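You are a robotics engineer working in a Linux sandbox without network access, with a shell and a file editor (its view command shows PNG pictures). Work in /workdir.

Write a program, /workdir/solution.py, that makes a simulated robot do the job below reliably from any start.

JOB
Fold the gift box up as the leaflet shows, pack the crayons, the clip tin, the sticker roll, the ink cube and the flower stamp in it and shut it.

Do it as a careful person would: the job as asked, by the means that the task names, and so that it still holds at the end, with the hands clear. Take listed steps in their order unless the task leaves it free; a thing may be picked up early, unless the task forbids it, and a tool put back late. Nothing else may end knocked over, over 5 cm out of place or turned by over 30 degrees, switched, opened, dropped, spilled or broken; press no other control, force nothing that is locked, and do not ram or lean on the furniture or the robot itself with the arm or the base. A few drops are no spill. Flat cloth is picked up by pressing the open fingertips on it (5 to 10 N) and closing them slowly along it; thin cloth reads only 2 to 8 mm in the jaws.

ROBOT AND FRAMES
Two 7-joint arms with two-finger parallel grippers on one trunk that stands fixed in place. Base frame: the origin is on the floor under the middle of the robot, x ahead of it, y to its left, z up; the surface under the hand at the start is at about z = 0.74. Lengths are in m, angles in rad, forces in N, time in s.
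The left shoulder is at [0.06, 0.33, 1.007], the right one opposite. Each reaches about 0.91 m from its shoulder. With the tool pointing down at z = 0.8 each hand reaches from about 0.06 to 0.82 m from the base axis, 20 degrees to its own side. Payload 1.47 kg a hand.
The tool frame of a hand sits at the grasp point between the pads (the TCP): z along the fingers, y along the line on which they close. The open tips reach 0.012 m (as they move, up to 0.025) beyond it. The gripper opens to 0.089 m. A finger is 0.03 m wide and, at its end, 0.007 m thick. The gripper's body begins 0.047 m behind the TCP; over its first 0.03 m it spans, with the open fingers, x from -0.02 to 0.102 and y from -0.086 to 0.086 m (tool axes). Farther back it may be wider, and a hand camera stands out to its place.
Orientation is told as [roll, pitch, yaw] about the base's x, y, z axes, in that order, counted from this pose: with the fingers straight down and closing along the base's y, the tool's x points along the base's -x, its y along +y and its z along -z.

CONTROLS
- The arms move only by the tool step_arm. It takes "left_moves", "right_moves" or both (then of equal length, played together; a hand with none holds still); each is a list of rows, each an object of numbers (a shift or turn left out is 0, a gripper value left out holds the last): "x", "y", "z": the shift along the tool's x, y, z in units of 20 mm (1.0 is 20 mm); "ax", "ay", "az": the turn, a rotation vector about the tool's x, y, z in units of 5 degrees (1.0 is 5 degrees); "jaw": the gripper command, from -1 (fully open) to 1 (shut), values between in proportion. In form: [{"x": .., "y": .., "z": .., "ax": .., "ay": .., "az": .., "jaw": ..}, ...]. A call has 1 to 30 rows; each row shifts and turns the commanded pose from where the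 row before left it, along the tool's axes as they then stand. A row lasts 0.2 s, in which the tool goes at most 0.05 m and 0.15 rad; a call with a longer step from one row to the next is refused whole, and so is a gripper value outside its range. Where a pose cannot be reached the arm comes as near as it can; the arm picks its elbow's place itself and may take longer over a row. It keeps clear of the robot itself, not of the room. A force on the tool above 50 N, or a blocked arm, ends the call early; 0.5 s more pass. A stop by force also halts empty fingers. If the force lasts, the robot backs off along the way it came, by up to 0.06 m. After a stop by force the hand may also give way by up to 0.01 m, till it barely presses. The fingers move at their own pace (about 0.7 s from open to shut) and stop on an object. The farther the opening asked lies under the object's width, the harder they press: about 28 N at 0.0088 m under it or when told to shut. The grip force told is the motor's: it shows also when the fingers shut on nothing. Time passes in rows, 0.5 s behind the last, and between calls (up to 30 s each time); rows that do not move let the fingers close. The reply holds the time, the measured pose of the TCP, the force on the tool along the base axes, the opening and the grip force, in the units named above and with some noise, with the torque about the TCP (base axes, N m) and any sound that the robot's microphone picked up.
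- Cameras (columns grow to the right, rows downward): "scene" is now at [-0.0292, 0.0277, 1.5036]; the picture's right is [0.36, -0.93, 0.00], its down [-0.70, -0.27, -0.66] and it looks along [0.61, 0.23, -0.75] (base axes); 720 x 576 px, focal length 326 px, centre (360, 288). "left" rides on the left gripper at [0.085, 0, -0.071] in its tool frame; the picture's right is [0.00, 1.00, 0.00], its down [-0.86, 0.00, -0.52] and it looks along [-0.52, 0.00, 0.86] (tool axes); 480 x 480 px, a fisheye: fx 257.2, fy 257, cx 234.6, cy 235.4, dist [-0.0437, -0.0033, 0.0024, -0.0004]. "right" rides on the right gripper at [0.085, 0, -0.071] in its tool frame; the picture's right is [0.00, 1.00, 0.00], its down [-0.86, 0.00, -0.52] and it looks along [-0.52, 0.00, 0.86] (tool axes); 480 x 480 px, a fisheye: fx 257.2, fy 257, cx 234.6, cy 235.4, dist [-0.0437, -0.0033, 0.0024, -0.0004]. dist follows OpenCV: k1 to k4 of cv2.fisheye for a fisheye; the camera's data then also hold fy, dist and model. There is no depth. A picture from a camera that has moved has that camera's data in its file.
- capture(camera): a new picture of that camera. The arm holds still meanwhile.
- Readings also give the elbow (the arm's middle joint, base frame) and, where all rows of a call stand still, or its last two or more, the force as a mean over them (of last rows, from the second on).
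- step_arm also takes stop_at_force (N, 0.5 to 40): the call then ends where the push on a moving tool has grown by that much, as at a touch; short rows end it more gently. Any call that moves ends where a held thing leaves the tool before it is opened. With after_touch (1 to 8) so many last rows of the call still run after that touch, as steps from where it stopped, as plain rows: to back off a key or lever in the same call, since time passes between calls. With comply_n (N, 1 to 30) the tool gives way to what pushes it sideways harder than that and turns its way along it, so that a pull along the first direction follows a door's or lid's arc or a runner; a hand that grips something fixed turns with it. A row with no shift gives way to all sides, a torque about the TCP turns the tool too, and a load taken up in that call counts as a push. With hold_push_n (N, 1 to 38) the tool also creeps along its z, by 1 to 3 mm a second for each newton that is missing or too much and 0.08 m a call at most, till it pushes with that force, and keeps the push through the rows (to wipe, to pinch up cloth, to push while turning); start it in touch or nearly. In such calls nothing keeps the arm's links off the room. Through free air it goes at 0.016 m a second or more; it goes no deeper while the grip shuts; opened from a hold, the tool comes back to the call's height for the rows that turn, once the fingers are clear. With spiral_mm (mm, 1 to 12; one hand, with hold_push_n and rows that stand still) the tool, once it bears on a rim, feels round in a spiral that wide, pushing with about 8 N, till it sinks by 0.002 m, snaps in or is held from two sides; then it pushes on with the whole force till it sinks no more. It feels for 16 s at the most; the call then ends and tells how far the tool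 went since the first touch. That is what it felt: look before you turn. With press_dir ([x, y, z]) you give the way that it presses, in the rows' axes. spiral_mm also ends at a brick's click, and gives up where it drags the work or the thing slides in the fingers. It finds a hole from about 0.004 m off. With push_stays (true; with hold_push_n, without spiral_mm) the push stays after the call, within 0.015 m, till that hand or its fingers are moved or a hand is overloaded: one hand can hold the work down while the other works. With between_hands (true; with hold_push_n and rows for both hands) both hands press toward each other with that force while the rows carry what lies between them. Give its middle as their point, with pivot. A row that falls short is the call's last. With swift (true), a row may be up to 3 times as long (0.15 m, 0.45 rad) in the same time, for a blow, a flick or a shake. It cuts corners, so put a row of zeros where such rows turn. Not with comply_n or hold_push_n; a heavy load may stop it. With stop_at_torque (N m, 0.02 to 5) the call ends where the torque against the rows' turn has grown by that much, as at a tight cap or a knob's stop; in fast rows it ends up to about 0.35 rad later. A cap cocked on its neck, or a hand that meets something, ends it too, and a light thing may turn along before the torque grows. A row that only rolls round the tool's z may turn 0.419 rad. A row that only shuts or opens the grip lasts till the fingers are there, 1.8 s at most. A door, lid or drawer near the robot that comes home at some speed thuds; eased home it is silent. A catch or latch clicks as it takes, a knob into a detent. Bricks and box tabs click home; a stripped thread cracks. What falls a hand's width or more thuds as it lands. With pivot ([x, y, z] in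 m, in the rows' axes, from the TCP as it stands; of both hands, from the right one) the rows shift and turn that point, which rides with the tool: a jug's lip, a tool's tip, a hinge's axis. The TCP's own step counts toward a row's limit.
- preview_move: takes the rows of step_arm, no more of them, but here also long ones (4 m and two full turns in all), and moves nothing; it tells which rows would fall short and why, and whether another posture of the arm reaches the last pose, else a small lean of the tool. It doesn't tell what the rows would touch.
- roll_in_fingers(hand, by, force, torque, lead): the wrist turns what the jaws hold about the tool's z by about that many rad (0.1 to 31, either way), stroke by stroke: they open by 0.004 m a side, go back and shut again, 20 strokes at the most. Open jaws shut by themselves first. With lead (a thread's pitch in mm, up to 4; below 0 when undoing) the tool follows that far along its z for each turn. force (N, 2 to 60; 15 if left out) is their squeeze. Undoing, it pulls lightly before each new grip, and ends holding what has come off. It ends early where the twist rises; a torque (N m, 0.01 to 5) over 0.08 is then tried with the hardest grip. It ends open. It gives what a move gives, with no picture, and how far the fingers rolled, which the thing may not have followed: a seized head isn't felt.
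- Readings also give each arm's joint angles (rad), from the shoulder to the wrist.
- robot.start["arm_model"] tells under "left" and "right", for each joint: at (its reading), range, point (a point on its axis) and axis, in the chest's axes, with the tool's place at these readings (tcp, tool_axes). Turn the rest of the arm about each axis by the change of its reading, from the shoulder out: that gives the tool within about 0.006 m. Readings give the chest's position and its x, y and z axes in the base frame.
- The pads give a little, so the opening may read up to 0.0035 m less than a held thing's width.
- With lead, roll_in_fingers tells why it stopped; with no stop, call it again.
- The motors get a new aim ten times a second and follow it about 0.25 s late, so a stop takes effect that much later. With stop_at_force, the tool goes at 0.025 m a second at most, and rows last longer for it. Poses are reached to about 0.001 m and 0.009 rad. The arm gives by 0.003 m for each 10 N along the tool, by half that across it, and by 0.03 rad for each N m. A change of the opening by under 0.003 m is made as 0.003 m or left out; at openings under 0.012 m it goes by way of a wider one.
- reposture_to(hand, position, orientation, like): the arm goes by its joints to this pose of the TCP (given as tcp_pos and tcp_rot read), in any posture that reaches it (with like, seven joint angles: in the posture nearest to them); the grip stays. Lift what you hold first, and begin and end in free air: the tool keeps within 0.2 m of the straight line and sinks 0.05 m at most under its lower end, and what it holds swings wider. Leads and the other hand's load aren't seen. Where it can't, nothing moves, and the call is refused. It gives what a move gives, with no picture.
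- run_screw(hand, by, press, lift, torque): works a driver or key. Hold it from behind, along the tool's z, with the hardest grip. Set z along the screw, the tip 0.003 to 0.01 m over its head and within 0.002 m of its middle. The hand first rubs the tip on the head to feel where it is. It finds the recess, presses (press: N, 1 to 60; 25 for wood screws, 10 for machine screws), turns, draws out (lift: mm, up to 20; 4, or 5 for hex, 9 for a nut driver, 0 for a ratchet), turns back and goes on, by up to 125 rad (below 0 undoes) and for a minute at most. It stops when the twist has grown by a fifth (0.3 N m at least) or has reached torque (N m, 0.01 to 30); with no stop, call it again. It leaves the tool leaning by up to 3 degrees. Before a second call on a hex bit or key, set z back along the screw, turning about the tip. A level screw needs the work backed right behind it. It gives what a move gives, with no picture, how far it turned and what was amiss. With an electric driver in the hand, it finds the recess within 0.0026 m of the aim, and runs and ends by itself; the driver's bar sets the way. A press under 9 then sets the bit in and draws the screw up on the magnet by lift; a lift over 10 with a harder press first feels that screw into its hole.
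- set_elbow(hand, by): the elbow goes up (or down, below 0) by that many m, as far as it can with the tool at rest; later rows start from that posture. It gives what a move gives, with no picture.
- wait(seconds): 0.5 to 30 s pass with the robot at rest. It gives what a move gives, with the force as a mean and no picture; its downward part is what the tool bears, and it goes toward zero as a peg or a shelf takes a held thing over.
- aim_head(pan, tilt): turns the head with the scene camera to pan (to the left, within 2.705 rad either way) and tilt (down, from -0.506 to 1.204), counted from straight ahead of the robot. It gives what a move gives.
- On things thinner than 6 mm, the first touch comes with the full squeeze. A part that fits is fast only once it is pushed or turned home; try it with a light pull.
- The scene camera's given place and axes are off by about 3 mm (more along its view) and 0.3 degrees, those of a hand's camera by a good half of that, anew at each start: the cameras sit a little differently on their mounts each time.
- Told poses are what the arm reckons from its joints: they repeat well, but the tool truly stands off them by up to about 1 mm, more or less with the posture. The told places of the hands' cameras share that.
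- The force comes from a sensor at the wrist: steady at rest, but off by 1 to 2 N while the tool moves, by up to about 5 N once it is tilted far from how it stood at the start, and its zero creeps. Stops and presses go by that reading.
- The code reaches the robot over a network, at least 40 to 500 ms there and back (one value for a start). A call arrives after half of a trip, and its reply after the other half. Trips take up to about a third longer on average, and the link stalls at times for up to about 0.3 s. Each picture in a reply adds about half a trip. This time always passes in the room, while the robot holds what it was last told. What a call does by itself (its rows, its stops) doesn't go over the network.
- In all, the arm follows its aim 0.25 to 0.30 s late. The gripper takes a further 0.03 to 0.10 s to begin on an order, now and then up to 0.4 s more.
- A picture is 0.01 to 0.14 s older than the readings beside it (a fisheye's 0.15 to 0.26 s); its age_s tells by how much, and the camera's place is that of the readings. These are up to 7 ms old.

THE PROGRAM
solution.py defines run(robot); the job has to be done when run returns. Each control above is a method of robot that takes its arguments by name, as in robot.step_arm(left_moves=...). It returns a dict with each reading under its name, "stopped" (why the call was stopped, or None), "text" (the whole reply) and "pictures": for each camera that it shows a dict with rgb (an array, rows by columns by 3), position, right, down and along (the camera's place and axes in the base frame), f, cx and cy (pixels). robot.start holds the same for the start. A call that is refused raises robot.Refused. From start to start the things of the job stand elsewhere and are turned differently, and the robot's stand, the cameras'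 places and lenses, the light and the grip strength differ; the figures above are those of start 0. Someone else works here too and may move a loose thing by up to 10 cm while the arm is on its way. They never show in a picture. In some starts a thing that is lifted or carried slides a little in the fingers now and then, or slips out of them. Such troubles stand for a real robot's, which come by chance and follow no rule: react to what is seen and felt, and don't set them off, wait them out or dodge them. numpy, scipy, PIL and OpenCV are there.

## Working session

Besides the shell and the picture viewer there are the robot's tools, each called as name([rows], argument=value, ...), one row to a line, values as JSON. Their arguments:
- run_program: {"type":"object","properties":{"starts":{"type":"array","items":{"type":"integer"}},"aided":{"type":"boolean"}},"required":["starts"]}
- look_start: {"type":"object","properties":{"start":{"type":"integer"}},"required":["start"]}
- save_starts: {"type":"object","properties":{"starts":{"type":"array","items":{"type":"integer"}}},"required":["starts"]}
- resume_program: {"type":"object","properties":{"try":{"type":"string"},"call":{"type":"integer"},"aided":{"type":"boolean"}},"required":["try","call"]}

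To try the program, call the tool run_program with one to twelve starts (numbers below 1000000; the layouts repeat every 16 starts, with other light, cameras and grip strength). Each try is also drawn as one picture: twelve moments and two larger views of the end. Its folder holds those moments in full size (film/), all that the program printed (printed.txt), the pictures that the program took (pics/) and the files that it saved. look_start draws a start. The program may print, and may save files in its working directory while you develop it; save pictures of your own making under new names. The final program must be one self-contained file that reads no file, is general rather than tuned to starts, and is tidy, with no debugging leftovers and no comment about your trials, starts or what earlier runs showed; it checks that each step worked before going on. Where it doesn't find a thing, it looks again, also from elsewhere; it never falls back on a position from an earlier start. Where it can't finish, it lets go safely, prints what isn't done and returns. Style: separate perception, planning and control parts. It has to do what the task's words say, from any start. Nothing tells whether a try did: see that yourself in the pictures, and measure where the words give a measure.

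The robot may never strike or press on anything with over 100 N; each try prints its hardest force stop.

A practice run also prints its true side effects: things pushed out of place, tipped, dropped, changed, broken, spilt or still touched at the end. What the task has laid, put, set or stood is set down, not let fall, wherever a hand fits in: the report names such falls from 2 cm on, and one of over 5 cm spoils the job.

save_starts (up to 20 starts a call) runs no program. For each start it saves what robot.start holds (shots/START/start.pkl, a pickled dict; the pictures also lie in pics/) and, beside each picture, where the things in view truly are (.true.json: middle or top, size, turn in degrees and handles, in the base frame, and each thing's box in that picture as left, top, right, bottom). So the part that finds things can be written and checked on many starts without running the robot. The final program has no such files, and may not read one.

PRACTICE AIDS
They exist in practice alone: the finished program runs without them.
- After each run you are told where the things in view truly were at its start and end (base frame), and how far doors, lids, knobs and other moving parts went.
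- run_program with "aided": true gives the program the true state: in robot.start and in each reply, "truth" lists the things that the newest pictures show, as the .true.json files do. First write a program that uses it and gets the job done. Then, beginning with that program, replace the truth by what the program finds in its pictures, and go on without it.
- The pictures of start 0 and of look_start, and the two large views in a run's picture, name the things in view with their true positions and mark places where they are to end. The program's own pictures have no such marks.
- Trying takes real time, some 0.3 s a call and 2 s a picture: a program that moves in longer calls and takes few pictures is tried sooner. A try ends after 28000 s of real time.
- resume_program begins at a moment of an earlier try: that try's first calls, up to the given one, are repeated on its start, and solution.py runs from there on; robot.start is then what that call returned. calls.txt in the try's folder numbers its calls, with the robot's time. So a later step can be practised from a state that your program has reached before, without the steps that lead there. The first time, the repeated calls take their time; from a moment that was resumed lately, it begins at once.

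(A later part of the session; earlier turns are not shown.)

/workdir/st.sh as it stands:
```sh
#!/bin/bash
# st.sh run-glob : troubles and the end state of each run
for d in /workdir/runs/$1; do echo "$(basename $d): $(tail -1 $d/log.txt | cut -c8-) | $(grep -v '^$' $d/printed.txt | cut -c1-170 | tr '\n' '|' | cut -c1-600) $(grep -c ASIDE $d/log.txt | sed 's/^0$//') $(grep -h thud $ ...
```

run_program(starts=[122,123,124,125,126,127,128,129,130,131,132,133], aided=true)

```text
start 122: the program ran to its end; ended at 630 s after 297 calls; force stops 0; side effects: none; picture: runs/085_start122/film.png
truly, at the start (base frame, m): gift box middle [0.533, 0.209, 0.741], turned -107.0 degrees; crayons middle [0.575, -0.187, 0.753], turned 170.0 degrees; gift box inside top [0.535, 0.208, 0.743], turned -107.0 degrees; clip tin middle [0.635, -0.043, 0.753], turned -176.0 degrees; sticker roll middle [0.538, -0.108, 0.753], turned 174.0 degrees; ink cube middle [0.545, -0.033, 0.753], turned 168.0 degrees; flower stamp middle [0.627, -0.117, 0.754], turned -178.0 degrees; gift box right front ear middle [0.409, 0.13, 0.741], turned to -0.0 degrees (shut 90.0, open 0.0); gift box front wall middle [0.444, 0.237, 0.741], turned to -0.0 degrees (shut 90.0, open 0.0); gift box wall top middle [0.421, 0.244, 0.741], turned to -0.0 degrees (shut 90.0, open 0.0); gift box right side middle [0.5, 0.101, 0.741], turned to 0.0 degrees (shut 90.0, open 0.0); gift box inner wall middle [0.397, 0.252, 0.741], turned to 0.0 degrees (shut 90.0, open 0.0); gift box right back ear middle [0.588, 0.074, 0.741], turned to 0.0 degrees (shut 90.0, open 0.0); gift box left front ear middle [0.476, 0.345, 0.741], turned to -0.0 degrees (shut 90.0, open 0.0); gift box back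 wall middle [0.622, 0.181, 0.741], turned to -0.0 degrees (shut 90.0, open 0.0); gift box left side middle [0.567, 0.317, 0.741], turned to 0.0 degrees (shut 90.0, open 0.0)
truly, at the end (base frame, m): gift box middle [0.431, 0.192, 0.741], turned -89.0 degrees; crayons middle [0.457, 0.148, 0.752], turned 91.0 degrees; gift box inside top [0.433, 0.192, 0.743], turned -89.0 degrees; clip tin middle [0.456, 0.217, 0.752], turned 97.0 degrees; sticker roll middle [0.403, 0.241, 0.752], turned -178.0 degrees; ink cube middle [0.404, 0.187, 0.752], turned -179.0 degrees; flower stamp middle [0.405, 0.137, 0.753], turned -179.0 degrees; gift box right lid wing middle [0.438, 0.106, 0.766], turned to 92.4 degrees (shut 90.0, open 0.0); gift box right side middle [0.433, 0.101, 0.763], turned to 89.5 degrees (shut 90.0, open 0.0); gift box right back ear middle [0.501, 0.126, 0.763], turned to 89.6 degrees (shut 90.0, open 0.0); gift box right front ear middle [0.364, 0.127, 0.763], turned to 89.5 degrees (shut 90.0, open 0.0); gift box lid middle [0.438, 0.192, 0.782], turned to 94.8 degrees (shut 90.0, open 0.0); gift box wall top middle [0.363, 0.191, 0.785], turned to 84.3 degrees (shut 90.0, open 0.0); gift box inner wall middle [0.367, 0.191, 0.764], turned to 94.7 degrees (shut 90.0, open 0.0); gift box lid flap middle [0.371, 0.191, 0.762], turned to 84.7 degrees (shut 90.0, open 0.0); gift box front wall middle [0.36, 0.191, 0.763], turned to 89.3 degrees (shut 90.0, open 0.0)
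truly, parts that move: gift box right front ear turns from 90 (shut) to 0 (open) degrees: -0 at the start, -55.9 to 160.3 on the way, 89.5 at the end; gift box front wall turns from 90 (shut) to 0 (open) degrees: -0 at the start, -0 to 90.8 on the way, 89.3 at the end; gift box wall top turns from 90 (shut) to 0 (open) degrees: -0 at the start, -0 to 97.8 on the way, 84.3 at the end; gift box right side turns from 90 (shut) to 0 (open) degrees: 0 at the start, -0.1 to 154.3 on the way, 89.5 at the end; gift box inner wall turns from 90 (shut) to 0 (open) degrees: 0 at the start, 0 to 110.4 on the way, 94.7 at the end; gift box right back ear turns from 90 (shut) to 0 (open) degrees: 0 at the start, -55.9 to 164.7 on the way, 89.6 at the end; gift box left front ear turns from 90 (shut) to 0 (open) degrees: -0 at the start, -70.8 to 161.2 on the way, 89.5 at the end; gift box back wall turns from 90 (shut) to 0 (open) degrees: -0 at the start, -0.3 to 90.6 on the way, 87.2 at the end
The box is folded, packed and shut.

start 123: the program ran to its end; ended at 597 s after 296 calls; force stops 0; side effects: none; picture: runs/085_start123/film.png
truly, at the start (base frame, m): gift box middle [0.408, 0.306, 0.741], turned -57.0 degrees; crayons middle [0.443, -0.041, 0.753], turned 98.0 degrees; gift box inside top [0.41, 0.307, 0.743], turned -57.0 degrees; clip tin middle [0.6, -0.054, 0.753], turned 112.0 degrees; sticker roll middle [0.507, 0.019, 0.753], turned 102.0 degrees; ink cube middle [0.581, 0.034, 0.753], turned 96.0 degrees; flower stamp middle [0.526, -0.069, 0.754], turned 110.0 degrees; cream goods tray middle [0.517, -0.025, 0.745], turned 102.0 degrees; rag middle [0.477, -0.267, 0.75], its own corners [[0.336, -0.167, 0.741], [0.338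, -0.34, 0.744], [0.623, -0.389, 0.741], [0.612, -0.175, 0.741]], 58% lying open; gift box front wall middle [0.33, 0.255, 0.741], turned to -0.0 degrees (shut 90.0, open 0.0); gift box right side middle [0.47, 0.211, 0.741], turned to 0.0 degrees (shut 90.0, open 0.0); gift box right front ear middle [0.39, 0.159, 0.741], turned to -0.0 degrees (shut 90.0, open 0.0); gift box wall top middle [0.309, 0.241, 0.741], turned to -0.0 degrees (shut 90.0, open 0.0); gift box inner wall middle [0.289, 0.228, 0.741], turned to 0.0 degrees (shut 90.0, open 0.0); gift box back wall middle [0.486, 0.357, 0.741], turned to -0.0 degrees (shut 90.0, open 0.0); gift box right back ear middle [0.548, 0.262, 0.741], turned to 0.0 degrees (shut 90.0, open 0.0)
truly, at the end (base frame, m): gift box middle [0.403, 0.257, 0.741], turned -92.0 degrees; crayons middle [0.428, 0.213, 0.752], turned 88.0 degrees; gift box inside top [0.405, 0.257, 0.743], turned -92.0 degrees; clip tin middle [0.43, 0.283, 0.752], turned 107.0 degrees; sticker roll middle [0.374, 0.307, 0.752], turned 106.0 degrees; ink cube middle [0.374, 0.25, 0.752], turned 89.0 degrees; flower stamp middle [0.373, 0.204, 0.753], turned 89.0 degrees; gift box right lid wing middle [0.405, 0.17, 0.767], turned to 90.3 degrees (shut 90.0, open 0.0); gift box right side middle [0.4, 0.165, 0.763], turned to 89.3 degrees (shut 90.0, open 0.0); gift box right back ear middle [0.47, 0.188, 0.763], turned to 89.5 degrees (shut 90.0, open 0.0); gift box right front ear middle [0.333, 0.195, 0.763], turned to 89.5 degrees (shut 90.0, open 0.0); gift box lid middle [0.41, 0.257, 0.783], turned to 94.1 degrees (shut 90.0, open 0.0); gift box wall top middle [0.335, 0.259, 0.785], turned to 84.1 degrees (shut 90.0, open 0.0); gift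 box lid flap middle [0.343, 0.259, 0.764], turned to 85.4 degrees (shut 90.0, open 0.0); gift box inner wall middle [0.338, 0.259, 0.764], turned to 94.9 degrees (shut 90.0, open 0.0); gift box front wall middle [0.331, 0.259, 0.763], turned to 89.3 degrees (shut 90.0, open 0.0)
truly, parts that move: gift box front wall turns from 90 (shut) to 0 (open) degrees: -0 at the start, -0 to 90.6 on the way, 89.3 at the end; gift box right side turns from 90 (shut) to 0 (open) degrees: 0 at the start, -0.1 to 155.7 on the way, 89.3 at the end; gift box right front ear turns from 90 (shut) to 0 (open) degrees: -0 at the start, -61 to 161 on the way, 89.5 at the end; gift box wall top turns from 90 (shut) to 0 (open) degrees: -0 at the start, -0 to 98.1 on the way, 84.1 at the end; gift box inner wall turns from 90 (shut) to 0 (open) degrees: 0 at the start, 0 to 110.6 on the way, 94.9 at the end; gift box back wall turns from 90 (shut) to 0 (open) degrees: -0 at the start, -0.2 to 90.6 on the way, 87.1 at the end; gift box right back ear turns from 90 (shut) to 0 (open) degrees: 0 at the start, -60.9 to 164.5 on the way, 89.5 at the end; gift box left side turns from 90 (shut) to 0 (open) degrees: 0 at the start, 0 to 158.4 on the way, 89.2 at the end
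The box is folded, packed and shut.

start 124: the program ran to its end; ended at 612 s after 295 calls; force stops 0; side effects: none; picture: runs/085_start124/film.png
truly, at the start (base frame, m): gift box middle [0.497, 0.25, 0.741], turned -95.0 degrees; crayons middle [0.386, -0.006, 0.753], turned 67.0 degrees; gift box inside top [0.498, 0.25, 0.743], turned -95.0 degrees; clip tin middle [0.513, -0.098, 0.753], turned 81.0 degrees; sticker roll middle [0.471, 0.012, 0.753], turned 71.0 degrees; ink cube middle [0.542, -0.013, 0.753], turned 65.0 degrees; flower stamp middle [0.442, -0.074, 0.754], turned 79.0 degrees; cream goods tray middle [0.456, -0.031, 0.745], turned 71.0 degrees; gift box front wall middle [0.404, 0.258, 0.741], turned to -0.0 degrees (shut 90.0, open 0.0); gift box wall top middle [0.379, 0.26, 0.741], turned to -0.0 degrees (shut 90.0, open 0.0); gift box inner wall middle [0.355, 0.263, 0.741], turned to 0.0 degrees (shut 90.0, open 0.0); gift box right front ear middle [0.392, 0.146, 0.741], turned to -0.0 degrees (shut 90.0, open 0.0); gift box right side middle [0.487, 0.137, 0.741], turned to 0.0 degrees (shut 90.0, open 0.0); gift box left front ear middle [0.412, 0.371, 0.741], turned to -0.0 degrees (shut 90.0, open 0.0); gift box left side middle [0.507, 0.362, 0.741], turned to 0.0 degrees (shut 90.0, open 0.0); gift box back wall middle [0.59, 0.241, 0.741], turned to -0.0 degrees (shut 90.0, open 0.0)
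truly, at the end (base frame, m): gift box middle [0.405, 0.25, 0.741], turned -92.0 degrees; crayons middle [0.429, 0.206, 0.752], turned 88.0 degrees; gift box inside top [0.407, 0.25, 0.743], turned -92.0 degrees; clip tin middle [0.43, 0.272, 0.752], turned 37.0 degrees; sticker roll middle [0.38, 0.299, 0.752], turned 73.0 degrees; ink cube middle [0.377, 0.243, 0.752], turned 88.0 degrees; flower stamp middle [0.373, 0.195, 0.753], turned -2.0 degrees; gift box right lid wing middle [0.406, 0.163, 0.765], turned to 91.2 degrees (shut 90.0, open 0.0); gift box right side middle [0.401, 0.158, 0.763], turned to 89.6 degrees (shut 90.0, open 0.0); gift box right back ear middle [0.471, 0.18, 0.763], turned to 89.6 degrees (shut 90.0, open 0.0); gift box right front ear middle [0.334, 0.188, 0.763], turned to 89.5 degrees (shut 90.0, open 0.0); gift box lid middle [0.412, 0.25, 0.782], turned to 95.1 degrees (shut 90.0, open 0.0); gift box wall top middle [0.336, 0.252, 0.785], turned to 85.7 degrees (shut 90.0, open 0.0); cream goods tray middle [0.456, -0.031, 0.745], turned 71.0 degrees; gift box inner wall middle [0.34, 0.252, 0.764], turned to 93.3 degrees (shut 90.0, open 0.0); gift box lid flap middle [0.345, 0.252, 0.762], turned to 84.4 degrees (shut 90.0, open 0.0)
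truly, parts that move: gift box front wall turns from 90 (shut) to 0 (open) degrees: -0 at the start, -0 to 90.7 on the way, 89.3 at the end; gift box wall top turns from 90 (shut) to 0 (open) degrees: -0 at the start, -0 to 97.1 on the way, 85.7 at the end; gift box inner wall turns from 90 (shut) to 0 (open) degrees: 0 at the start, 0 to 106 on the way, 93.3 at the end; gift box right front ear turns from 90 (shut) to 0 (open) degrees: -0 at the start, -44.3 to 160.8 on the way, 89.5 at the end; gift box right side turns from 90 (shut) to 0 (open) degrees: 0 at the start, -0.1 to 151 on the way, 89.6 at the end; gift box left front ear turns from 90 (shut) to 0 (open) degrees: -0 at the start, -74.2 to 155.5 on the way, 89.5 at the end; gift box left side turns from 90 (shut) to 0 (open) degrees: 0 at the start, -0.1 to 159.6 on the way, 89.7 at the end; gift box back wall turns from 90 (shut) to 0 (open) degrees: -0 at the start, -0.5 to 90.6 on the way, 87.3 at the end
The box is folded, packed and shut.

start 125: the program ran to its end; ended at 716 s after 319 calls; force stops 0; side effects: none; picture: runs/085_start125/film.png
truly, at the start (base frame, m): gift box middle [0.464, 0.218, 0.741], turned -97.0 degrees; crayons middle [0.618, -0.143, 0.753], turned -122.0 degrees; gift box inside top [0.466, 0.218, 0.743], turned -97.0 degrees; clip tin middle [0.506, -0.033, 0.753], turned -108.0 degrees; sticker roll middle [0.53, -0.148, 0.753], turned -118.0 degrees; ink cube middle [0.464, -0.113, 0.753], turned -124.0 degrees; flower stamp middle [0.572, -0.068, 0.754], turned -110.0 degrees; gift box front wall middle [0.372, 0.229, 0.741], turned to -0.0 degrees (shut 90.0, open 0.0); gift box wall top middle [0.347, 0.232, 0.741], turned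 to -0.0 degrees (shut 90.0, open 0.0); gift box right side middle [0.451, 0.106, 0.741], turned to 0.0 degrees (shut 90.0, open 0.0); gift box right front ear middle [0.357, 0.117, 0.741], turned to -0.0 degrees (shut 90.0, open 0.0); gift box inner wall middle [0.323, 0.234, 0.741], turned to 0.0 degrees (shut 90.0, open 0.0); gift box back wall middle [0.557, 0.208, 0.741], turned to -0.0 degrees (shut 90.0, open 0.0); gift box left side middle [0.477, 0.331, 0.741], turned to 0.0 degrees (shut 90.0, open 0.0); gift box left front ear middle [0.382, 0.341, 0.741], turned to -0.0 degrees (shut 90.0, open 0.0); gift box right back ear middle [0.543, 0.095, 0.741], turned to 0.0 degrees (shut 90.0, open 0.0)
truly, at the end (base frame, m): gift box middle [0.408, 0.171, 0.741], turned -92.0 degrees; crayons middle [0.433, 0.127, 0.752], turned -92.0 degrees; gift box inside top [0.41, 0.171, 0.743], turned -92.0 degrees; clip tin middle [0.434, 0.195, 0.752], turned 173.0 degrees; sticker roll middle [0.382, 0.22, 0.752], turned -115.0 degrees; ink cube middle [0.379, 0.165, 0.752], turned -92.0 degrees; flower stamp middle [0.379, 0.114, 0.753], turned -91.0 degrees; gift box right lid wing middle [0.41, 0.085, 0.766], turned to 94.4 degrees (shut 90.0, open 0.0); gift box right side middle [0.405, 0.079, 0.763], turned to 89.4 degrees (shut 90.0, open 0.0); gift box right back ear middle [0.474, 0.102, 0.763], turned to 90.5 degrees (shut 90.0, open 0.0); gift box right front ear middle [0.338, 0.109, 0.763], turned to 89.5 degrees (shut 90.0, open 0.0); gift box lid middle [0.415, 0.171, 0.782], turned to 94.0 degrees (shut 90.0, open 0.0); gift box wall top middle [0.34, 0.173, 0.785], turned to 83.9 degrees (shut 90.0, open 0.0); gift box inner wall middle [0.344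, 0.173, 0.764], turned to 95.1 degrees (shut 90.0, open 0.0); gift box lid flap middle [0.348, 0.173, 0.762], turned to 85.8 degrees (shut 90.0, open 0.0); gift box front wall middle [0.336, 0.173, 0.763], turned to 89.3 degrees (shut 90.0, open 0.0)
truly, parts that move: gift box front wall turns from 90 (shut) to 0 (open) degrees: -0 at the start, -0 to 90.7 on the way, 89.3 at the end; gift box wall top turns from 90 (shut) to 0 (open) degrees: -0 at the start, -0 to 98.1 on the way, 83.9 at the end; gift box right side turns from 90 (shut) to 0 (open) degrees: 0 at the start, -0.1 to 152.8 on the way, 89.4 at the end; gift box right front ear turns from 90 (shut) to 0 (open) degrees: -0 at the start, -50.9 to 161.2 on the way, 89.5 at the end; gift box inner wall turns from 90 (shut) to 0 (open) degrees: 0 at the start, 0 to 110.3 on the way, 95.1 at the end; gift box back wall turns from 90 (shut) to 0 (open) degrees: -0 at the start, -0.4 to 90.6 on the way, 88.2 at the end; gift box left side turns from 90 (shut) to 0 (open) degrees: 0 at the start, -0.1 to 158.9 on the way, 89.5 at the end; gift box left front ear turns from 90 (shut) to 0 (open) degrees: -0 at the start, -72.1 to 158.4 on the way, 89.5 at the end
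Trouble while trying to pack the ink cube: stopped in row 17 (right hand): the held thing left the tool; the commanded pose is now the measured one.
The box is folded, packed and shut.

start 126: the program ran to its end; ended at 662 s after 294 calls; force stops 0; side effects: none; picture: runs/085_start126/film.png
truly, at the start (base frame, m): gift box middle [0.588, 0.259, 0.741], turned -89.0 degrees; crayons middle [0.618, -0.075, 0.753], turned -98.0 degrees; gift box inside top [0.589, 0.259, 0.743], turned -89.0 degrees; clip tin middle [0.471, -0.021, 0.753], turned -84.0 degrees; sticker roll middle [0.54, -0.115, 0.753], turned -94.0 degrees; ink cube middle [0.466, -0.111, 0.753], turned -100.0 degrees; flower stamp middle [0.546, -0.025, 0.754], turned -86.0 degrees; gift box inner wall middle [0.445, 0.256, 0.741], turned to 0.0 degrees (shut 90.0, open 0.0); gift box wall top middle [0.469, 0.257, 0.741], turned to -0.0 degrees (shut 90.0, open 0.0); gift box right front ear middle [0.494, 0.144, 0.741], turned to -0.0 degrees (shut 90.0, open 0.0); gift box front wall middle [0.494, 0.257, 0.741], turned to -0.0 degrees (shut 90.0, open 0.0); gift box right side middle [0.589, 0.145, 0.741], turned to 0.0 degrees (shut 90.0, open 0.0); gift box left front ear middle [0.49, 0.37, 0.741], turned to -0.0 degrees (shut 90.0, open 0.0); cream goods tray middle [0.543, -0.07, 0.745], turned -94.0 degrees; rag middle [0.577, -0.317, 0.75], its own corners [[0.436, -0.217, 0.741], [0.438, -0.39, 0.744], [0.723, -0.439, 0.741], [0.712, -0.225, 0.741]], 58% lying open; gift box left side middle [0.586, 0.372, 0.741], turned to 0.0 degrees (shut 90.0, open 0.0)
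truly, at the end (base frame, m): gift box middle [0.437, 0.201, 0.741], turned -92.0 degrees; crayons middle [0.461, 0.157, 0.752], turned -93.0 degrees; gift box inside top [0.439, 0.201, 0.743], turned -92.0 degrees; clip tin middle [0.463, 0.225, 0.752], turned -99.0 degrees; sticker roll middle [0.412, 0.249, 0.752], turned -88.0 degrees; ink cube middle [0.408, 0.198, 0.752], turned -92.0 degrees; flower stamp middle [0.406, 0.147, 0.753], turned -92.0 degrees; gift box right lid wing middle [0.438, 0.114, 0.766], turned to 91.5 degrees (shut 90.0, open 0.0); gift box right side middle [0.433, 0.109, 0.763], turned to 89.5 degrees (shut 90.0, open 0.0); gift box right back ear middle [0.502, 0.131, 0.763], turned to 89.6 degrees (shut 90.0, open 0.0); gift box right front ear middle [0.366, 0.139, 0.763], turned to 89.5 degrees (shut 90.0, open 0.0); gift box lid middle [0.444, 0.201, 0.782], turned to 95.0 degrees (shut 90.0, open 0.0); gift box wall top middle [0.368, 0.204, 0.785], turned to 84.5 degrees (shut 90.0, open 0.0); gift box inner wall middle [0.372, 0.203, 0.764], turned to 94.5 degrees (shut 90.0, open 0.0); gift box lid flap middle [0.377, 0.203, 0.762], turned to 84.5 degrees (shut 90.0, open 0.0); gift box back wall middle [0.509, 0.198, 0.763], turned to 87.3 degrees (shut 90.0, open 0.0)
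truly, parts that move: gift box inner wall turns from 90 (shut) to 0 (open) degrees: 0 at the start, 0 to 109.8 on the way, 94.5 at the end; gift box wall top turns from 90 (shut) to 0 (open) degrees: -0 at the start, -0 to 97.7 on the way, 84.5 at the end; gift box right front ear turns from 90 (shut) to 0 (open) degrees: -0 at the start, -54.5 to 159.7 on the way, 89.5 at the end; gift box front wall turns from 90 (shut) to 0 (open) degrees: -0 at the start, -0 to 90.8 on the way, 89.3 at the end; gift box right side turns from 90 (shut) to 0 (open) degrees: 0 at the start, -0.1 to 153.9 on the way, 89.5 at the end; gift box left front ear turns from 90 (shut) to 0 (open) degrees: -0 at the start, -72.4 to 158.5 on the way, 89.5 at the end; gift box left side turns from 90 (shut) to 0 (open) degrees: 0 at the start, -0.1 to 159.1 on the way, 89.5 at the end; gift box right back ear turns from 90 (shut) to 0 (open) degrees: 0 at the start, -54.4 to 167 on the way, 89.6 at the end
The box is folded, packed and shut.

start 127: the program ran to its end; ended at 626 s after 296 calls; force stops 0; side effects: none; picture: runs/085_start127/film.png
truly, at the start (base frame, m): gift box middle [0.594, 0.256, 0.741], turned -118.0 degrees; crayons middle [0.46, 0.004, 0.753], turned -3.0 degrees; gift box inside top [0.595, 0.255, 0.743], turned -118.0 degrees; clip tin middle [0.418, -0.147, 0.753], turned 11.0 degrees; sticker roll middle [0.506, -0.071, 0.753], turned 1.0 degrees; ink cube middle [0.508, -0.146, 0.753], turned -5.0 degrees; flower stamp middle [0.416, -0.072, 0.754], turned 9.0 degrees; cream goods tray middle [0.461, -0.071, 0.745], turned 1.0 degrees; rag middle [0.577, -0.317, 0.75], its own corners [[0.436, -0.217, 0.741], [0.438, -0.39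, 0.744], [0.723, -0.439, 0.741], [0.712, -0.225, 0.741]], 58% lying open; gift box right front ear middle [0.457, 0.2, 0.741], turned to -0.0 degrees (shut 90.0, open 0.0); gift box right side middle [0.541, 0.156, 0.741], turned to 0.0 degrees (shut 90.0, open 0.0); gift box wall top middle [0.489, 0.311, 0.741], turned to -0.0 degrees (shut 90.0, open 0.0); gift box inner wall middle [0.468, 0.322, 0.741], turned to 0.0 degrees (shut 90.0, open 0.0); gift box front wall middle [0.511, 0.3, 0.741], turned to -0.0 degrees (shut 90.0, open 0.0); gift box right back ear middle [0.623, 0.113, 0.741], turned to 0.0 degrees (shut 90.0, open 0.0); gift box left front ear middle [0.562, 0.4, 0.741], turned to -0.0 degrees (shut 90.0, open 0.0)
truly, at the end (base frame, m): gift box middle [0.439, 0.23, 0.741], turned -95.0 degrees; crayons middle [0.461, 0.185, 0.752], turned -95.0 degrees; gift box inside top [0.441, 0.23, 0.743], turned -95.0 degrees; clip tin middle [0.466, 0.252, 0.752], turned -67.0 degrees; sticker roll middle [0.414, 0.281, 0.752], turned 2.0 degrees; ink cube middle [0.411, 0.23, 0.752], turned -5.0 degrees; flower stamp middle [0.405, 0.179, 0.753], turned -5.0 degrees; gift box right lid wing middle [0.436, 0.143, 0.766], turned to 92.5 degrees (shut 90.0, open 0.0); gift box right side middle [0.431, 0.139, 0.763], turned to 89.5 degrees (shut 90.0, open 0.0); gift box right back ear middle [0.501, 0.157, 0.763], turned to 89.6 degrees (shut 90.0, open 0.0); gift box right front ear middle [0.365, 0.172, 0.763], turned to 89.5 degrees (shut 90.0, open 0.0); gift box lid middle [0.446, 0.229, 0.782], turned to 95.0 degrees (shut 90.0, open 0.0); gift box wall top middle [0.371, 0.236, 0.785], turned to 84.1 degrees (shut 90.0, open 0.0); gift box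 inner wall middle [0.374, 0.236, 0.764], turned to 94.9 degrees (shut 90.0, open 0.0); gift box lid flap middle [0.379, 0.235, 0.762], turned to 84.6 degrees (shut 90.0, open 0.0); gift box front wall middle [0.367, 0.236, 0.763], turned to 89.3 degrees (shut 90.0, open 0.0)
truly, parts that move: gift box right front ear turns from 90 (shut) to 0 (open) degrees: -0 at the start, -61.4 to 159.1 on the way, 89.5 at the end; gift box right side turns from 90 (shut) to 0 (open) degrees: 0 at the start, -0.1 to 155.9 on the way, 89.5 at the end; gift box wall top turns from 90 (shut) to 0 (open) degrees: -0 at the start, -0 to 98 on the way, 84.1 at the end; gift box inner wall turns from 90 (shut) to 0 (open) degrees: 0 at the start, 0 to 108.9 on the way, 94.9 at the end; gift box front wall turns from 90 (shut) to 0 (open) degrees: -0 at the start, -0 to 90.6 on the way, 89.3 at the end; gift box right back ear turns from 90 (shut) to 0 (open) degrees: 0 at the start, -61.4 to 164.4 on the way, 89.6 at the end; gift box left front ear turns from 90 (shut) to 0 (open) degrees: -0 at the start, -71.1 to 160.2 on the way, 89.5 at the end; gift box left side turns from 90 (shut) to 0 (open) degrees: 0 at the start, -0.1 to 158.7 on the way, 89.5 at the end
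The box is folded, packed and shut.

start 128: the program ran to its end; ended at 702 s after 295 calls; force stops 0; side effects: none; picture: runs/085_start128/film.png
truly, at the start (base frame, m): gift box middle [0.524, 0.244, 0.741], turned -111.0 degrees; crayons middle [0.397, -0.052, 0.753], turned 99.0 degrees; gift box inside top [0.525, 0.244, 0.743], turned -111.0 degrees; clip tin middle [0.553, -0.061, 0.753], turned 113.0 degrees; sticker roll middle [0.46, 0.009, 0.753], turned 103.0 degrees; ink cube middle [0.533, 0.026, 0.753], turned 97.0 degrees; flower stamp middle [0.48, -0.079, 0.754], turned 111.0 degrees; gift box right side middle [0.482, 0.139, 0.741], turned to 0.0 degrees (shut 90.0, open 0.0); gift box front wall middle [0.437, 0.278, 0.741], turned to -0.0 degrees (shut 90.0, open 0.0); gift box right front ear middle [0.394, 0.174, 0.741], turned to -0.0 degrees (shut 90.0, open 0.0); gift box wall top middle [0.414, 0.287, 0.741], turned to -0.0 degrees (shut 90.0, open 0.0); gift box back wall middle [0.611, 0.21, 0.741], turned to -0.0 degrees (shut 90.0, open 0.0); gift box inner wall middle [0.391, 0.296, 0.741], turned to 0.0 degrees (shut 90.0, open 0.0); cream goods tray middle [0.47, -0.035, 0.745], turned 103.0 degrees; gift box right back ear middle [0.569, 0.105, 0.741], turned to 0.0 degrees (shut 90.0, open 0.0); gift box left side middle [0.565, 0.35, 0.741], turned to 0.0 degrees (shut 90.0, open 0.0)
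truly, at the end (base frame, m): gift box middle [0.413, 0.248, 0.741], turned -92.0 degrees; crayons middle [0.438, 0.204, 0.752], turned 88.0 degrees; gift box inside top [0.415, 0.247, 0.743], turned -92.0 degrees; clip tin middle [0.438, 0.271, 0.752], turned 70.0 degrees; sticker roll middle [0.385, 0.297, 0.752], turned 100.0 degrees; ink cube middle [0.384, 0.241, 0.752], turned 89.0 degrees; flower stamp middle [0.382, 0.193, 0.753], turned 88.0 degrees; gift box right lid wing middle [0.415, 0.161, 0.766], turned to 91.3 degrees (shut 90.0, open 0.0); gift box right side middle [0.411, 0.156, 0.763], turned to 89.4 degrees (shut 90.0, open 0.0); gift box right back ear middle [0.48, 0.178, 0.763], turned to 89.9 degrees (shut 90.0, open 0.0); gift box right front ear middle [0.343, 0.185, 0.763], turned to 89.5 degrees (shut 90.0, open 0.0); gift box lid middle [0.42, 0.247, 0.782], turned to 94.1 degrees (shut 90.0, open 0.0); gift box wall top middle [0.345, 0.249, 0.785], turned to 82.9 degrees (shut 90.0, open 0.0); gift box lid flap middle [0.353, 0.249, 0.763], turned to 85.5 degrees (shut 90.0, open 0.0); gift box inner wall middle [0.348, 0.249, 0.764], turned to 96.1 degrees (shut 90.0, open 0.0); cream goods tray middle [0.47, -0.035, 0.745], turned 103.0 degrees
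truly, parts that move: gift box right side turns from 90 (shut) to 0 (open) degrees: 0 at the start, -0.1 to 153.5 on the way, 89.4 at the end; gift box front wall turns from 90 (shut) to 0 (open) degrees: -0 at the start, -0 to 90.8 on the way, 89.4 at the end; gift box right front ear turns from 90 (shut) to 0 (open) degrees: -0 at the start, -53.2 to 158 on the way, 89.5 at the end; gift box wall top turns from 90 (shut) to 0 (open) degrees: -0 at the start, -0 to 98.1 on the way, 82.9 at the end; gift box back wall turns from 90 (shut) to 0 (open) degrees: -0 at the start, -0.3 to 90.6 on the way, 87.6 at the end; gift box inner wall turns from 90 (shut) to 0 (open) degrees: 0 at the start, 0 to 109.6 on the way, 96.1 at the end; gift box right back ear turns from 90 (shut) to 0 (open) degrees: 0 at the start, -53.2 to 164.5 on the way, 89.9 at the end; gift box left side turns from 90 (shut) to 0 (open) degrees: 0 at the start, -0.1 to 159.2 on the way, 89.3 at the end
The box is folded, packed and shut.

start 129: the program ran to its end; ended at 698 s after 295 calls; force stops 0; side effects: none; picture: runs/085_start129/film.png
truly, at the start (base frame, m): gift box middle [0.454, 0.232, 0.741], turned -113.0 degrees; crayons middle [0.572, -0.064, 0.753], turned -111.0 degrees; gift box inside top [0.455, 0.232, 0.743], turned -113.0 degrees; clip tin middle [0.443, 0.024, 0.753], turned -97.0 degrees; sticker roll middle [0.487, -0.085, 0.753], turned -107.0 degrees; ink cube middle [0.416, -0.062, 0.753], turned -113.0 degrees; flower stamp middle [0.514, 0.001, 0.754], turned -99.0 degrees; gift box left side middle [0.498, 0.336, 0.741], turned to 0.0 degrees (shut 90.0, open 0.0); gift box left front ear middle [0.411, 0.374, 0.741], turned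 to -0.0 degrees (shut 90.0, open 0.0); gift box left back ear middle [0.583, 0.299, 0.741], turned to 0.0 degrees (shut 90.0, open 0.0); gift box front wall middle [0.368, 0.269, 0.741], turned to -0.0 degrees (shut 90.0, open 0.0); gift box wall top middle [0.345, 0.279, 0.741], turned to -0.0 degrees (shut 90.0, open 0.0); gift box back wall middle [0.539, 0.195, 0.741], turned to -0.0 degrees (shut 90.0, open 0.0); gift box inner wall middle [0.323, 0.289, 0.741], turned to -0.0 degrees (shut 90.0, open 0.0); gift box left lid wing middle [0.663, 0.254, 0.741], turned to 0.0 degrees (shut 90.0, open 0.0); gift box lid middle [0.62, 0.16, 0.741], turned to -0.0 degrees (shut 90.0, open 0.0)
truly, at the end (base frame, m): gift box middle [0.406, 0.212, 0.741], turned -89.0 degrees; crayons middle [0.431, 0.17, 0.752], turned -89.0 degrees; gift box inside top [0.408, 0.212, 0.743], turned -89.0 degrees; clip tin middle [0.43, 0.237, 0.752], turned 175.0 degrees; sticker roll middle [0.377, 0.26, 0.752], turned -113.0 degrees; ink cube middle [0.378, 0.204, 0.752], turned -88.0 degrees; flower stamp middle [0.377, 0.157, 0.753], turned -179.0 degrees; gift box right lid wing middle [0.412, 0.126, 0.766], turned to 92.5 degrees (shut 90.0, open 0.0); gift box right side middle [0.408, 0.12, 0.763], turned to 89.5 degrees (shut 90.0, open 0.0); gift box right back ear middle [0.476, 0.145, 0.763], turned to 89.9 degrees (shut 90.0, open 0.0); gift box right front ear middle [0.339, 0.147, 0.763], turned to 89.5 degrees (shut 90.0, open 0.0); gift box lid middle [0.413, 0.212, 0.782], turned to 94.8 degrees (shut 90.0, open 0.0); gift box wall top middle [0.338, 0.211, 0.785], turned to 84.8 degrees (shut 90.0, open 0.0); cream goods tray middle [0.501, -0.042, 0.745],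 turned -107.0 degrees; gift box inner wall middle [0.342, 0.211, 0.764], turned to 94.2 degrees (shut 90.0, open 0.0); gift box lid flap middle [0.346, 0.211, 0.762], turned to 84.8 degrees (shut 90.0, open 0.0)
truly, parts that move: gift box left side turns from 90 (shut) to 0 (open) degrees: 0 at the start, -0.1 to 159.1 on the way, 89.5 at the end; gift box left front ear turns from 90 (shut) to 0 (open) degrees: -0 at the start, -72.7 to 159.9 on the way, 89.5 at the end; gift box left back ear turns from 90 (shut) to 0 (open) degrees: 0 at the start, -72.7 to 169 on the way, 89.5 at the end; gift box front wall turns from 90 (shut) to 0 (open) degrees: -0 at the start, -0 to 90.7 on the way, 89.3 at the end; gift box wall top turns from 90 (shut) to 0 (open) degrees: -0 at the start, -0 to 98.1 on the way, 84.8 at the end; gift box back wall turns from 90 (shut) to 0 (open) degrees: -0 at the start, -0.5 to 90.6 on the way, 87.5 at the end; gift box inner wall turns from 90 (shut) to 0 (open) degrees: -0 at the start, -0 to 110 on the way, 94.2 at the end; gift box left lid wing turns from 90 (shut) to 0 (open) degrees: 0 at the start, -0.3 to 172 on the way, 93.1 at the end
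The box is folded, packed and shut.

start 130: the program ran to its end; ended at 777 s after 319 calls; force stops 0; side effects: none; picture: runs/085_start130/film.png
truly, at the start (base frame, m): gift box middle [0.474, 0.124, 0.741], turned -68.0 degrees; crayons middle [0.373, -0.141, 0.753], turned 94.0 degrees; gift box inside top [0.476, 0.125, 0.743], turned -68.0 degrees; clip tin middle [0.528, -0.165, 0.753], turned 108.0 degrees; sticker roll middle [0.441, -0.086, 0.753], turned 98.0 degrees; ink cube middle [0.515, -0.076, 0.753], turned 92.0 degrees; flower stamp middle [0.453, -0.175, 0.754], turned 106.0 degrees; gift box left side middle [0.432, 0.229, 0.741], turned to 0.0 degrees (shut 90.0, open 0.0); gift box front wall middle [0.388, 0.089, 0.741], turned to -0.0 degrees (shut 90.0, open 0.0); gift box left front ear middle [0.343, 0.193, 0.741], turned to -0.0 degrees (shut 90.0, open 0.0); gift box wall top middle [0.365, 0.08, 0.741], turned to -0.0 degrees (shut 90.0, open 0.0); gift box back wall middle [0.561, 0.159, 0.741], turned to -0.0 degrees (shut 90.0, open 0.0); gift box inner wall middle [0.342, 0.071, 0.741], turned to 0.0 degrees (shut 90.0, open 0.0); gift box left back ear middle [0.518, 0.264, 0.741], turned to 0.0 degrees (shut 90.0, open 0.0); gift box right side middle [0.517, 0.019, 0.741], turned to 0.0 degrees (shut 90.0, open 0.0); gift box right front ear middle [0.428, -0.016, 0.741], turned to -0.0 degrees (shut 90.0, open 0.0)
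truly, at the end (base frame, m): gift box middle [0.415, 0.107, 0.741], turned -83.0 degrees; crayons middle [0.445, 0.068, 0.752], turned 97.0 degrees; gift box inside top [0.417, 0.107, 0.743], turned -83.0 degrees; clip tin middle [0.436, 0.135, 0.752], turned 60.0 degrees; sticker roll middle [0.38, 0.152, 0.752], turned 88.0 degrees; ink cube middle [0.386, 0.101, 0.752], turned 97.0 degrees; flower stamp middle [0.391, 0.05, 0.753], turned 97.0 degrees; gift box right lid wing middle [0.43, 0.022, 0.766], turned to 92.7 degrees (shut 90.0, open 0.0); gift box right side middle [0.426, 0.016, 0.763], turned to 89.4 degrees (shut 90.0, open 0.0); gift box right back ear middle [0.491, 0.048, 0.763], turned to 89.7 degrees (shut 90.0, open 0.0); gift box right front ear middle [0.355, 0.035, 0.763], turned to 89.5 degrees (shut 90.0, open 0.0); cream goods tray middle [0.447, -0.131, 0.745], turned 98.0 degrees; gift box lid middle [0.422, 0.108, 0.782], turned to 94.4 degrees (shut 90.0, open 0.0); gift box wall top middle [0.347, 0.099, 0.785], turned to 84.0 degrees (shut 90.0, open 0.0); gift box lid flap middle [0.355, 0.1, 0.763], turned to 85.2 degrees (shut 90.0, open 0.0); gift box inner wall middle [0.351, 0.099, 0.764], turned to 95.0 degrees (shut 90.0, open 0.0)
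truly, parts that move: gift box left side turns from 90 (shut) to 0 (open) degrees: 0 at the start, -0.1 to 158 on the way, 89.3 at the end; gift box front wall turns from 90 (shut) to 0 (open) degrees: -0 at the start, -0 to 90.6 on the way, 89.3 at the end; gift box left front ear turns from 90 (shut) to 0 (open) degrees: -0 at the start, -69.1 to 158.8 on the way, 89.5 at the end; gift box wall top turns from 90 (shut) to 0 (open) degrees: -0 at the start, -0 to 98.1 on the way, 84 at the end; gift box back wall turns from 90 (shut) to 0 (open) degrees: -0 at the start, -0.1 to 90.6 on the way, 87.4 at the end; gift box inner wall turns from 90 (shut) to 0 (open) degrees: 0 at the start, 0 to 110.7 on the way, 95 at the end; gift box left back ear turns from 90 (shut) to 0 (open) degrees: 0 at the start, -69.1 to 168.7 on the way, 89.7 at the end; gift box right side turns from 90 (shut) to 0 (open) degrees: 0 at the start, -0.1 to 155.3 on the way, 89.4 at the end
Trouble while trying to crease the side flaps: the left hand has not got hold of the left flap.
The box is folded, packed and shut.

start 131: the program ran to its end; ended at 668 s after 302 calls; force stops 0; side effects: none; picture: runs/085_start131/film.png
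truly, at the start (base frame, m): gift box middle [0.494, 0.227, 0.741], turned -86.0 degrees; crayons middle [0.5, -0.138, 0.753], turned -173.0 degrees; gift box inside top [0.495, 0.227, 0.743], turned -86.0 degrees; clip tin middle [0.515, 0.017, 0.753], turned -159.0 degrees; sticker roll middle [0.442, -0.073, 0.753], turned -169.0 degrees; ink cube middle [0.427, 0.0, 0.753], turned -175.0 degrees; flower stamp middle [0.53, -0.056, 0.754], turned -161.0 degrees; gift box left back ear middle [0.579, 0.346, 0.741], turned to 0.0 degrees (shut 90.0, open 0.0); gift box back wall middle [0.587, 0.233, 0.741], turned to -0.0 degrees (shut 90.0, open 0.0); gift box left side middle [0.486, 0.34, 0.741], turned to 0.0 degrees (shut 90.0, open 0.0); gift box left lid wing middle [0.671, 0.342, 0.741], turned to 0.0 degrees (shut 90.0, open 0.0); gift box lid middle [0.675, 0.239, 0.741], turned to 0.0 degrees (shut 90.0, open 0.0); gift box left front ear middle [0.391, 0.334, 0.741], turned to -0.0 degrees (shut 90.0, open 0.0); gift box front wall middle [0.401, 0.221, 0.741], turned to -0.0 degrees (shut 90.0, open 0.0); gift box right back ear middle [0.593, 0.12, 0.741], turned to 0.0 degrees (shut 90.0, open 0.0); gift box lid flap middle [0.758, 0.244, 0.741], turned to 0.0 degrees (shut 90.0, open 0.0)
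truly, at the end (base frame, m): gift box middle [0.408, 0.248, 0.741], turned -92.0 degrees; crayons middle [0.43, 0.204, 0.752], turned 89.0 degrees; gift box inside top [0.409, 0.248, 0.743], turned -92.0 degrees; clip tin middle [0.433, 0.272, 0.752], turned 163.0 degrees; sticker roll middle [0.379, 0.298, 0.752], turned -162.0 degrees; ink cube middle [0.379, 0.246, 0.752], turned 178.0 degrees; flower stamp middle [0.375, 0.195, 0.753], turned 178.0 degrees; gift box right lid wing middle [0.41, 0.161, 0.766], turned to 91.1 degrees (shut 90.0, open 0.0); gift box right side middle [0.405, 0.156, 0.763], turned to 89.4 degrees (shut 90.0, open 0.0); gift box right back ear middle [0.474, 0.178, 0.763], turned to 89.3 degrees (shut 90.0, open 0.0); gift box right front ear middle [0.337, 0.185, 0.763], turned to 89.5 degrees (shut 90.0, open 0.0); gift box lid middle [0.415, 0.247, 0.782], turned to 94.3 degrees (shut 90.0, open 0.0); gift box wall top middle [0.339, 0.25, 0.785], turned to 82.8 degrees (shut 90.0, open 0.0); gift box lid flap middle [0.347, 0.25, 0.763], turned to 85.3 degrees (shut 90.0, open 0.0); gift box inner wall middle [0.343, 0.25, 0.764], turned to 96.1 degrees (shut 90.0, open 0.0); gift box back wall middle [0.48, 0.245, 0.763], turned to 87.5 degrees (shut 90.0, open 0.0)
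truly, parts that move: gift box left back ear turns from 90 (shut) to 0 (open) degrees: 0 at the start, -71 to 170.9 on the way, 89.4 at the end; gift box back wall turns from 90 (shut) to 0 (open) degrees: -0 at the start, -0.1 to 90.6 on the way, 87.5 at the end; gift box left side turns from 90 (shut) to 0 (open) degrees: 0 at the start, -0.1 to 158.6 on the way, 89.3 at the end; gift box left lid wing turns from 90 (shut) to 0 (open) degrees: 0 at the start, -0.4 to 172 on the way, 91.1 at the end; gift box lid turns from 90 (shut) to 0 (open) degrees: 0 at the start, -0.4 to 94.3 on the way, 94.3 at the end; gift box left front ear turns from 90 (shut) to 0 (open) degrees: -0 at the start, -71.1 to 159.8 on the way, 89.5 at the end; gift box front wall turns from 90 (shut) to 0 (open) degrees: -0 at the start, -0 to 90.6 on the way, 89.4 at the end; gift box right back ear turns from 90 (shut) to 0 (open) degrees: 0 at the start, -62.1 to 163.2 on the way, 89.3 at the end
The box is folded, packed and shut.

start 132: the program ran to its end; ended at 721 s after 306 calls; force stops 0; side effects: none; picture: runs/085_start132/film.png
truly, at the start (base frame, m): gift box middle [0.542, 0.17, 0.741], turned -86.0 degrees; crayons middle [0.652, -0.142, 0.753], turned -73.0 degrees; gift box inside top [0.543, 0.17, 0.743], turned -86.0 degrees; clip tin middle [0.496, -0.152, 0.753], turned -59.0 degrees; sticker roll middle [0.598, -0.21, 0.753], turned -69.0 degrees; ink cube middle [0.527, -0.237, 0.753], turned -75.0 degrees; flower stamp middle [0.566, -0.126, 0.754], turned -61.0 degrees; rag middle [0.527, -0.417, 0.75], its own corners [[0.386, -0.317, 0.741], [0.388, -0.491, 0.744], [0.672, -0.54, 0.741], [0.662, -0.325, 0.741]], 58% lying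 open; gift box right front ear middle [0.455, 0.05, 0.741], turned to -0.0 degrees (shut 90.0, open 0.0); gift box front wall middle [0.449, 0.163, 0.741], turned to -0.0 degrees (shut 90.0, open 0.0); gift box wall top middle [0.424, 0.162, 0.741], turned to -0.0 degrees (shut 90.0, open 0.0); gift box inner wall middle [0.399, 0.16, 0.741], turned to 0.0 degrees (shut 90.0, open 0.0); cream goods tray middle [0.582, -0.168, 0.745], turned -69.0 degrees; gift box right side middle [0.55, 0.057, 0.741], turned to 0.0 degrees (shut 90.0, open 0.0); gift box left front ear middle [0.438, 0.276, 0.741], turned to -0.0 degrees (shut 90.0, open 0.0); gift box right back ear middle [0.642, 0.064, 0.741], turned to 0.0 degrees (shut 90.0, open 0.0)
truly, at the end (base frame, m): gift box middle [0.433, 0.13, 0.741], turned -86.0 degrees; crayons middle [0.463, 0.089, 0.752], turned -86.0 degrees; gift box inside top [0.435, 0.131, 0.743], turned -86.0 degrees; clip tin middle [0.457, 0.157, 0.752], turned -133.0 degrees; sticker roll middle [0.403, 0.177, 0.752], turned -60.0 degrees; ink cube middle [0.406, 0.122, 0.752], turned 4.0 degrees; flower stamp middle [0.409, 0.075, 0.753], turned -86.0 degrees; gift box right lid wing middle [0.444, 0.045, 0.767], turned to 93.4 degrees (shut 90.0, open 0.0); gift box right side middle [0.439, 0.039, 0.763], turned to 89.3 degrees (shut 90.0, open 0.0); gift box right back ear middle [0.506, 0.068, 0.763], turned to 89.9 degrees (shut 90.0, open 0.0); gift box right front ear middle [0.369, 0.061, 0.763], turned to 89.5 degrees (shut 90.0, open 0.0); gift box lid middle [0.44, 0.131, 0.783], turned to 94.0 degrees (shut 90.0, open 0.0); gift box wall top middle [0.365, 0.126, 0.785], turned to 82.9 degrees (shut 90.0, open 0.0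); gift box lid flap middle [0.373, 0.126, 0.764], turned to 85.7 degrees (shut 90.0, open 0.0); gift box inner wall middle [0.369, 0.126, 0.764], turned to 96.1 degrees (shut 90.0, open 0.0); gift box front wall middle [0.362, 0.126, 0.763], turned to 89.4 degrees (shut 90.0, open 0.0)
truly, parts that move: gift box right front ear turns from 90 (shut) to 0 (open) degrees: -0 at the start, -59.4 to 159.6 on the way, 89.5 at the end; gift box front wall turns from 90 (shut) to 0 (open) degrees: -0 at the start, -0 to 90.8 on the way, 89.4 at the end; gift box wall top turns from 90 (shut) to 0 (open) degrees: -0 at the start, -0 to 97.6 on the way, 82.9 at the end; gift box inner wall turns from 90 (shut) to 0 (open) degrees: 0 at the start, 0 to 110 on the way, 96.1 at the end; gift box right side turns from 90 (shut) to 0 (open) degrees: 0 at the start, -0.1 to 155.3 on the way, 89.3 at the end; gift box left front ear turns from 90 (shut) to 0 (open) degrees: -0 at the start, -73.1 to 161.7 on the way, 89.5 at the end; gift box right back ear turns from 90 (shut) to 0 (open) degrees: 0 at the start, -59.4 to 163.9 on the way, 89.9 at the end; gift box left side turns from 90 (shut) to 0 (open) degrees: 0 at the start, -0.1 to 159.2 on the way, 89.2 at the end
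The box is folded, packed and shut.

start 133: the program ran to its end; ended at 650 s after 323 calls; force stops 0; side effects: none; picture: runs/085_start133/film.png
truly, at the start (base frame, m): gift box middle [0.398, 0.176, 0.741], turned -95.0 degrees; crayons middle [0.459, -0.086, 0.753], turned -97.0 degrees; gift box inside top [0.399, 0.175, 0.743], turned -95.0 degrees; clip tin middle [0.312, -0.033, 0.753], turned -83.0 degrees; sticker roll middle [0.382, -0.127, 0.753], turned -93.0 degrees; ink cube middle [0.307, -0.122, 0.753], turned -99.0 degrees; flower stamp middle [0.387, -0.037, 0.754], turned -85.0 degrees; gift box back wall middle [0.491, 0.168, 0.741], turned to -0.0 degrees (shut 90.0, open 0.0); gift box right side middle [0.388, 0.063, 0.741], turned to 0.0 degrees (shut 90.0, open 0.0); gift box right back ear middle [0.481, 0.055, 0.741], turned to 0.0 degrees (shut 90.0, open 0.0); cream goods tray middle [0.385, -0.082, 0.745], turned -93.0 degrees; gift box lid middle [0.578, 0.161, 0.741], turned to 0.0 degrees (shut 90.0, open 0.0); gift box front wall middle [0.305, 0.183, 0.741], turned to -0.0 degrees (shut 90.0, open 0.0); gift box left side middle [0.407, 0.288, 0.741], turned to 0.0 degrees (shut 90.0, open 0.0); gift box left back ear middle [0.499, 0.28, 0.741], turned to 0.0 degrees (shut 90.0, open 0.0); gift box right lid wing middle [0.573, 0.058, 0.741], turned to 0.0 degrees (shut 90.0, open 0.0)
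truly, at the end (base frame, m): gift box middle [0.409, 0.155, 0.741], turned -89.0 degrees; crayons middle [0.436, 0.113, 0.752], turned -89.0 degrees; gift box inside top [0.411, 0.155, 0.743], turned -89.0 degrees; clip tin middle [0.434, 0.182, 0.752], turned -158.0 degrees; sticker roll middle [0.376, 0.204, 0.752], turned -111.0 degrees; ink cube middle [0.379, 0.148, 0.752], turned -88.0 degrees; flower stamp middle [0.382, 0.1, 0.753], turned -89.0 degrees; gift box right lid wing middle [0.416, 0.068, 0.766], turned to 90.2 degrees (shut 90.0, open 0.0); gift box right side middle [0.411, 0.064, 0.763], turned to 89.4 degrees (shut 90.0, open 0.0); gift box right back ear middle [0.479, 0.089, 0.763], turned to 89.6 degrees (shut 90.0, open 0.0); gift box right front ear middle [0.342, 0.089, 0.763], turned to 89.5 degrees (shut 90.0, open 0.0); cream goods tray middle [0.385, -0.082, 0.745], turned -93.0 degrees; gift box lid middle [0.416, 0.155, 0.783], turned to 94.4 degrees (shut 90.0, open 0.0); gift box wall top middle [0.34, 0.154, 0.785], turned to 83.4 degrees (shut 90.0, open 0.0); gift box lid flap middle [0.349, 0.154, 0.764], turned to 85.1 degrees (shut 90.0, open 0.0); gift box inner wall middle [0.344, 0.154, 0.764], turned to 95.6 degrees (shut 90.0, open 0.0)
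truly, parts that move: gift box back wall turns from 90 (shut) to 0 (open) degrees: -0 at the start, -0.6 to 90.6 on the way, 87.2 at the end; gift box right side turns from 90 (shut) to 0 (open) degrees: 0 at the start, -0.1 to 153.1 on the way, 89.4 at the end; gift box right back ear turns from 90 (shut) to 0 (open) degrees: 0 at the start, -52.1 to 163.8 on the way, 89.6 at the end; gift box lid turns from 90 (shut) to 0 (open) degrees: 0 at the start, -0.2 to 94.4 on the way, 94.4 at the end; gift box front wall turns from 90 (shut) to 0 (open) degrees: -0 at the start, -0 to 90.7 on the way, 89.3 at the end; gift box left side turns from 90 (shut) to 0 (open) degrees: 0 at the start, -0.1 to 159 on the way, 89.3 at the end; gift box left back ear turns from 90 (shut) to 0 (open) degrees: 0 at the start, -72.2 to 166.5 on the way, 89.4 at the end; gift box right lid wing turns from 90 (shut) to 0 (open) degrees: 0 at the start, -0.9 to 172 on the way, 90.2 at the end
Trouble while trying to pack the sticker roll: stopped in row 17 (right hand): the held thing left the tool; the commanded pose is now the measured one.
The box is folded, packed and shut.
```

```bash
cd /workdir; ./st.sh '085*'
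```

```text
085_start122: calls 297 t=630 | The box is folded, packed and shut.|  
085_start123: calls 296 t=597 | The box is folded, packed and shut.|  
085_start124: calls 295 t=612 | The box is folded, packed and shut.|  
085_start125: calls 319 t=716 | Trouble while trying to pack the ink cube: stopped in row 17 (right hand): the held thing left the tool; the commanded pose is now the measured one.|The box is folded, packed and shut.|  
085_start126: calls 294 t=662 | The box is folded, packed and shut.|  
085_start127: calls 296 t=626 | The box is folded, packed and shut.|  
085_start128: calls 295 t=702 | The box is folded, packed and shut.|  
085_start129: calls 295 t=698 | The box is folded, packed and shut.|  
085_start130: calls 319 t=777 | Trouble while trying to crease the side flaps: the left hand has not got hold of the left flap.|The box is folded, packed and shut.|  
085_start131: calls 302 t=668 | The box is folded, packed and shut.|  
085_start132: calls 306 t=721 | The box is folded, packed and shut.|  
085_start133: calls 323 t=650 | Trouble while trying to pack the sticker roll: stopped in row 17 (right hand): the held thing left the tool; the commanded pose is now the measured one.|The box is folded, packed and shut.|  
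```

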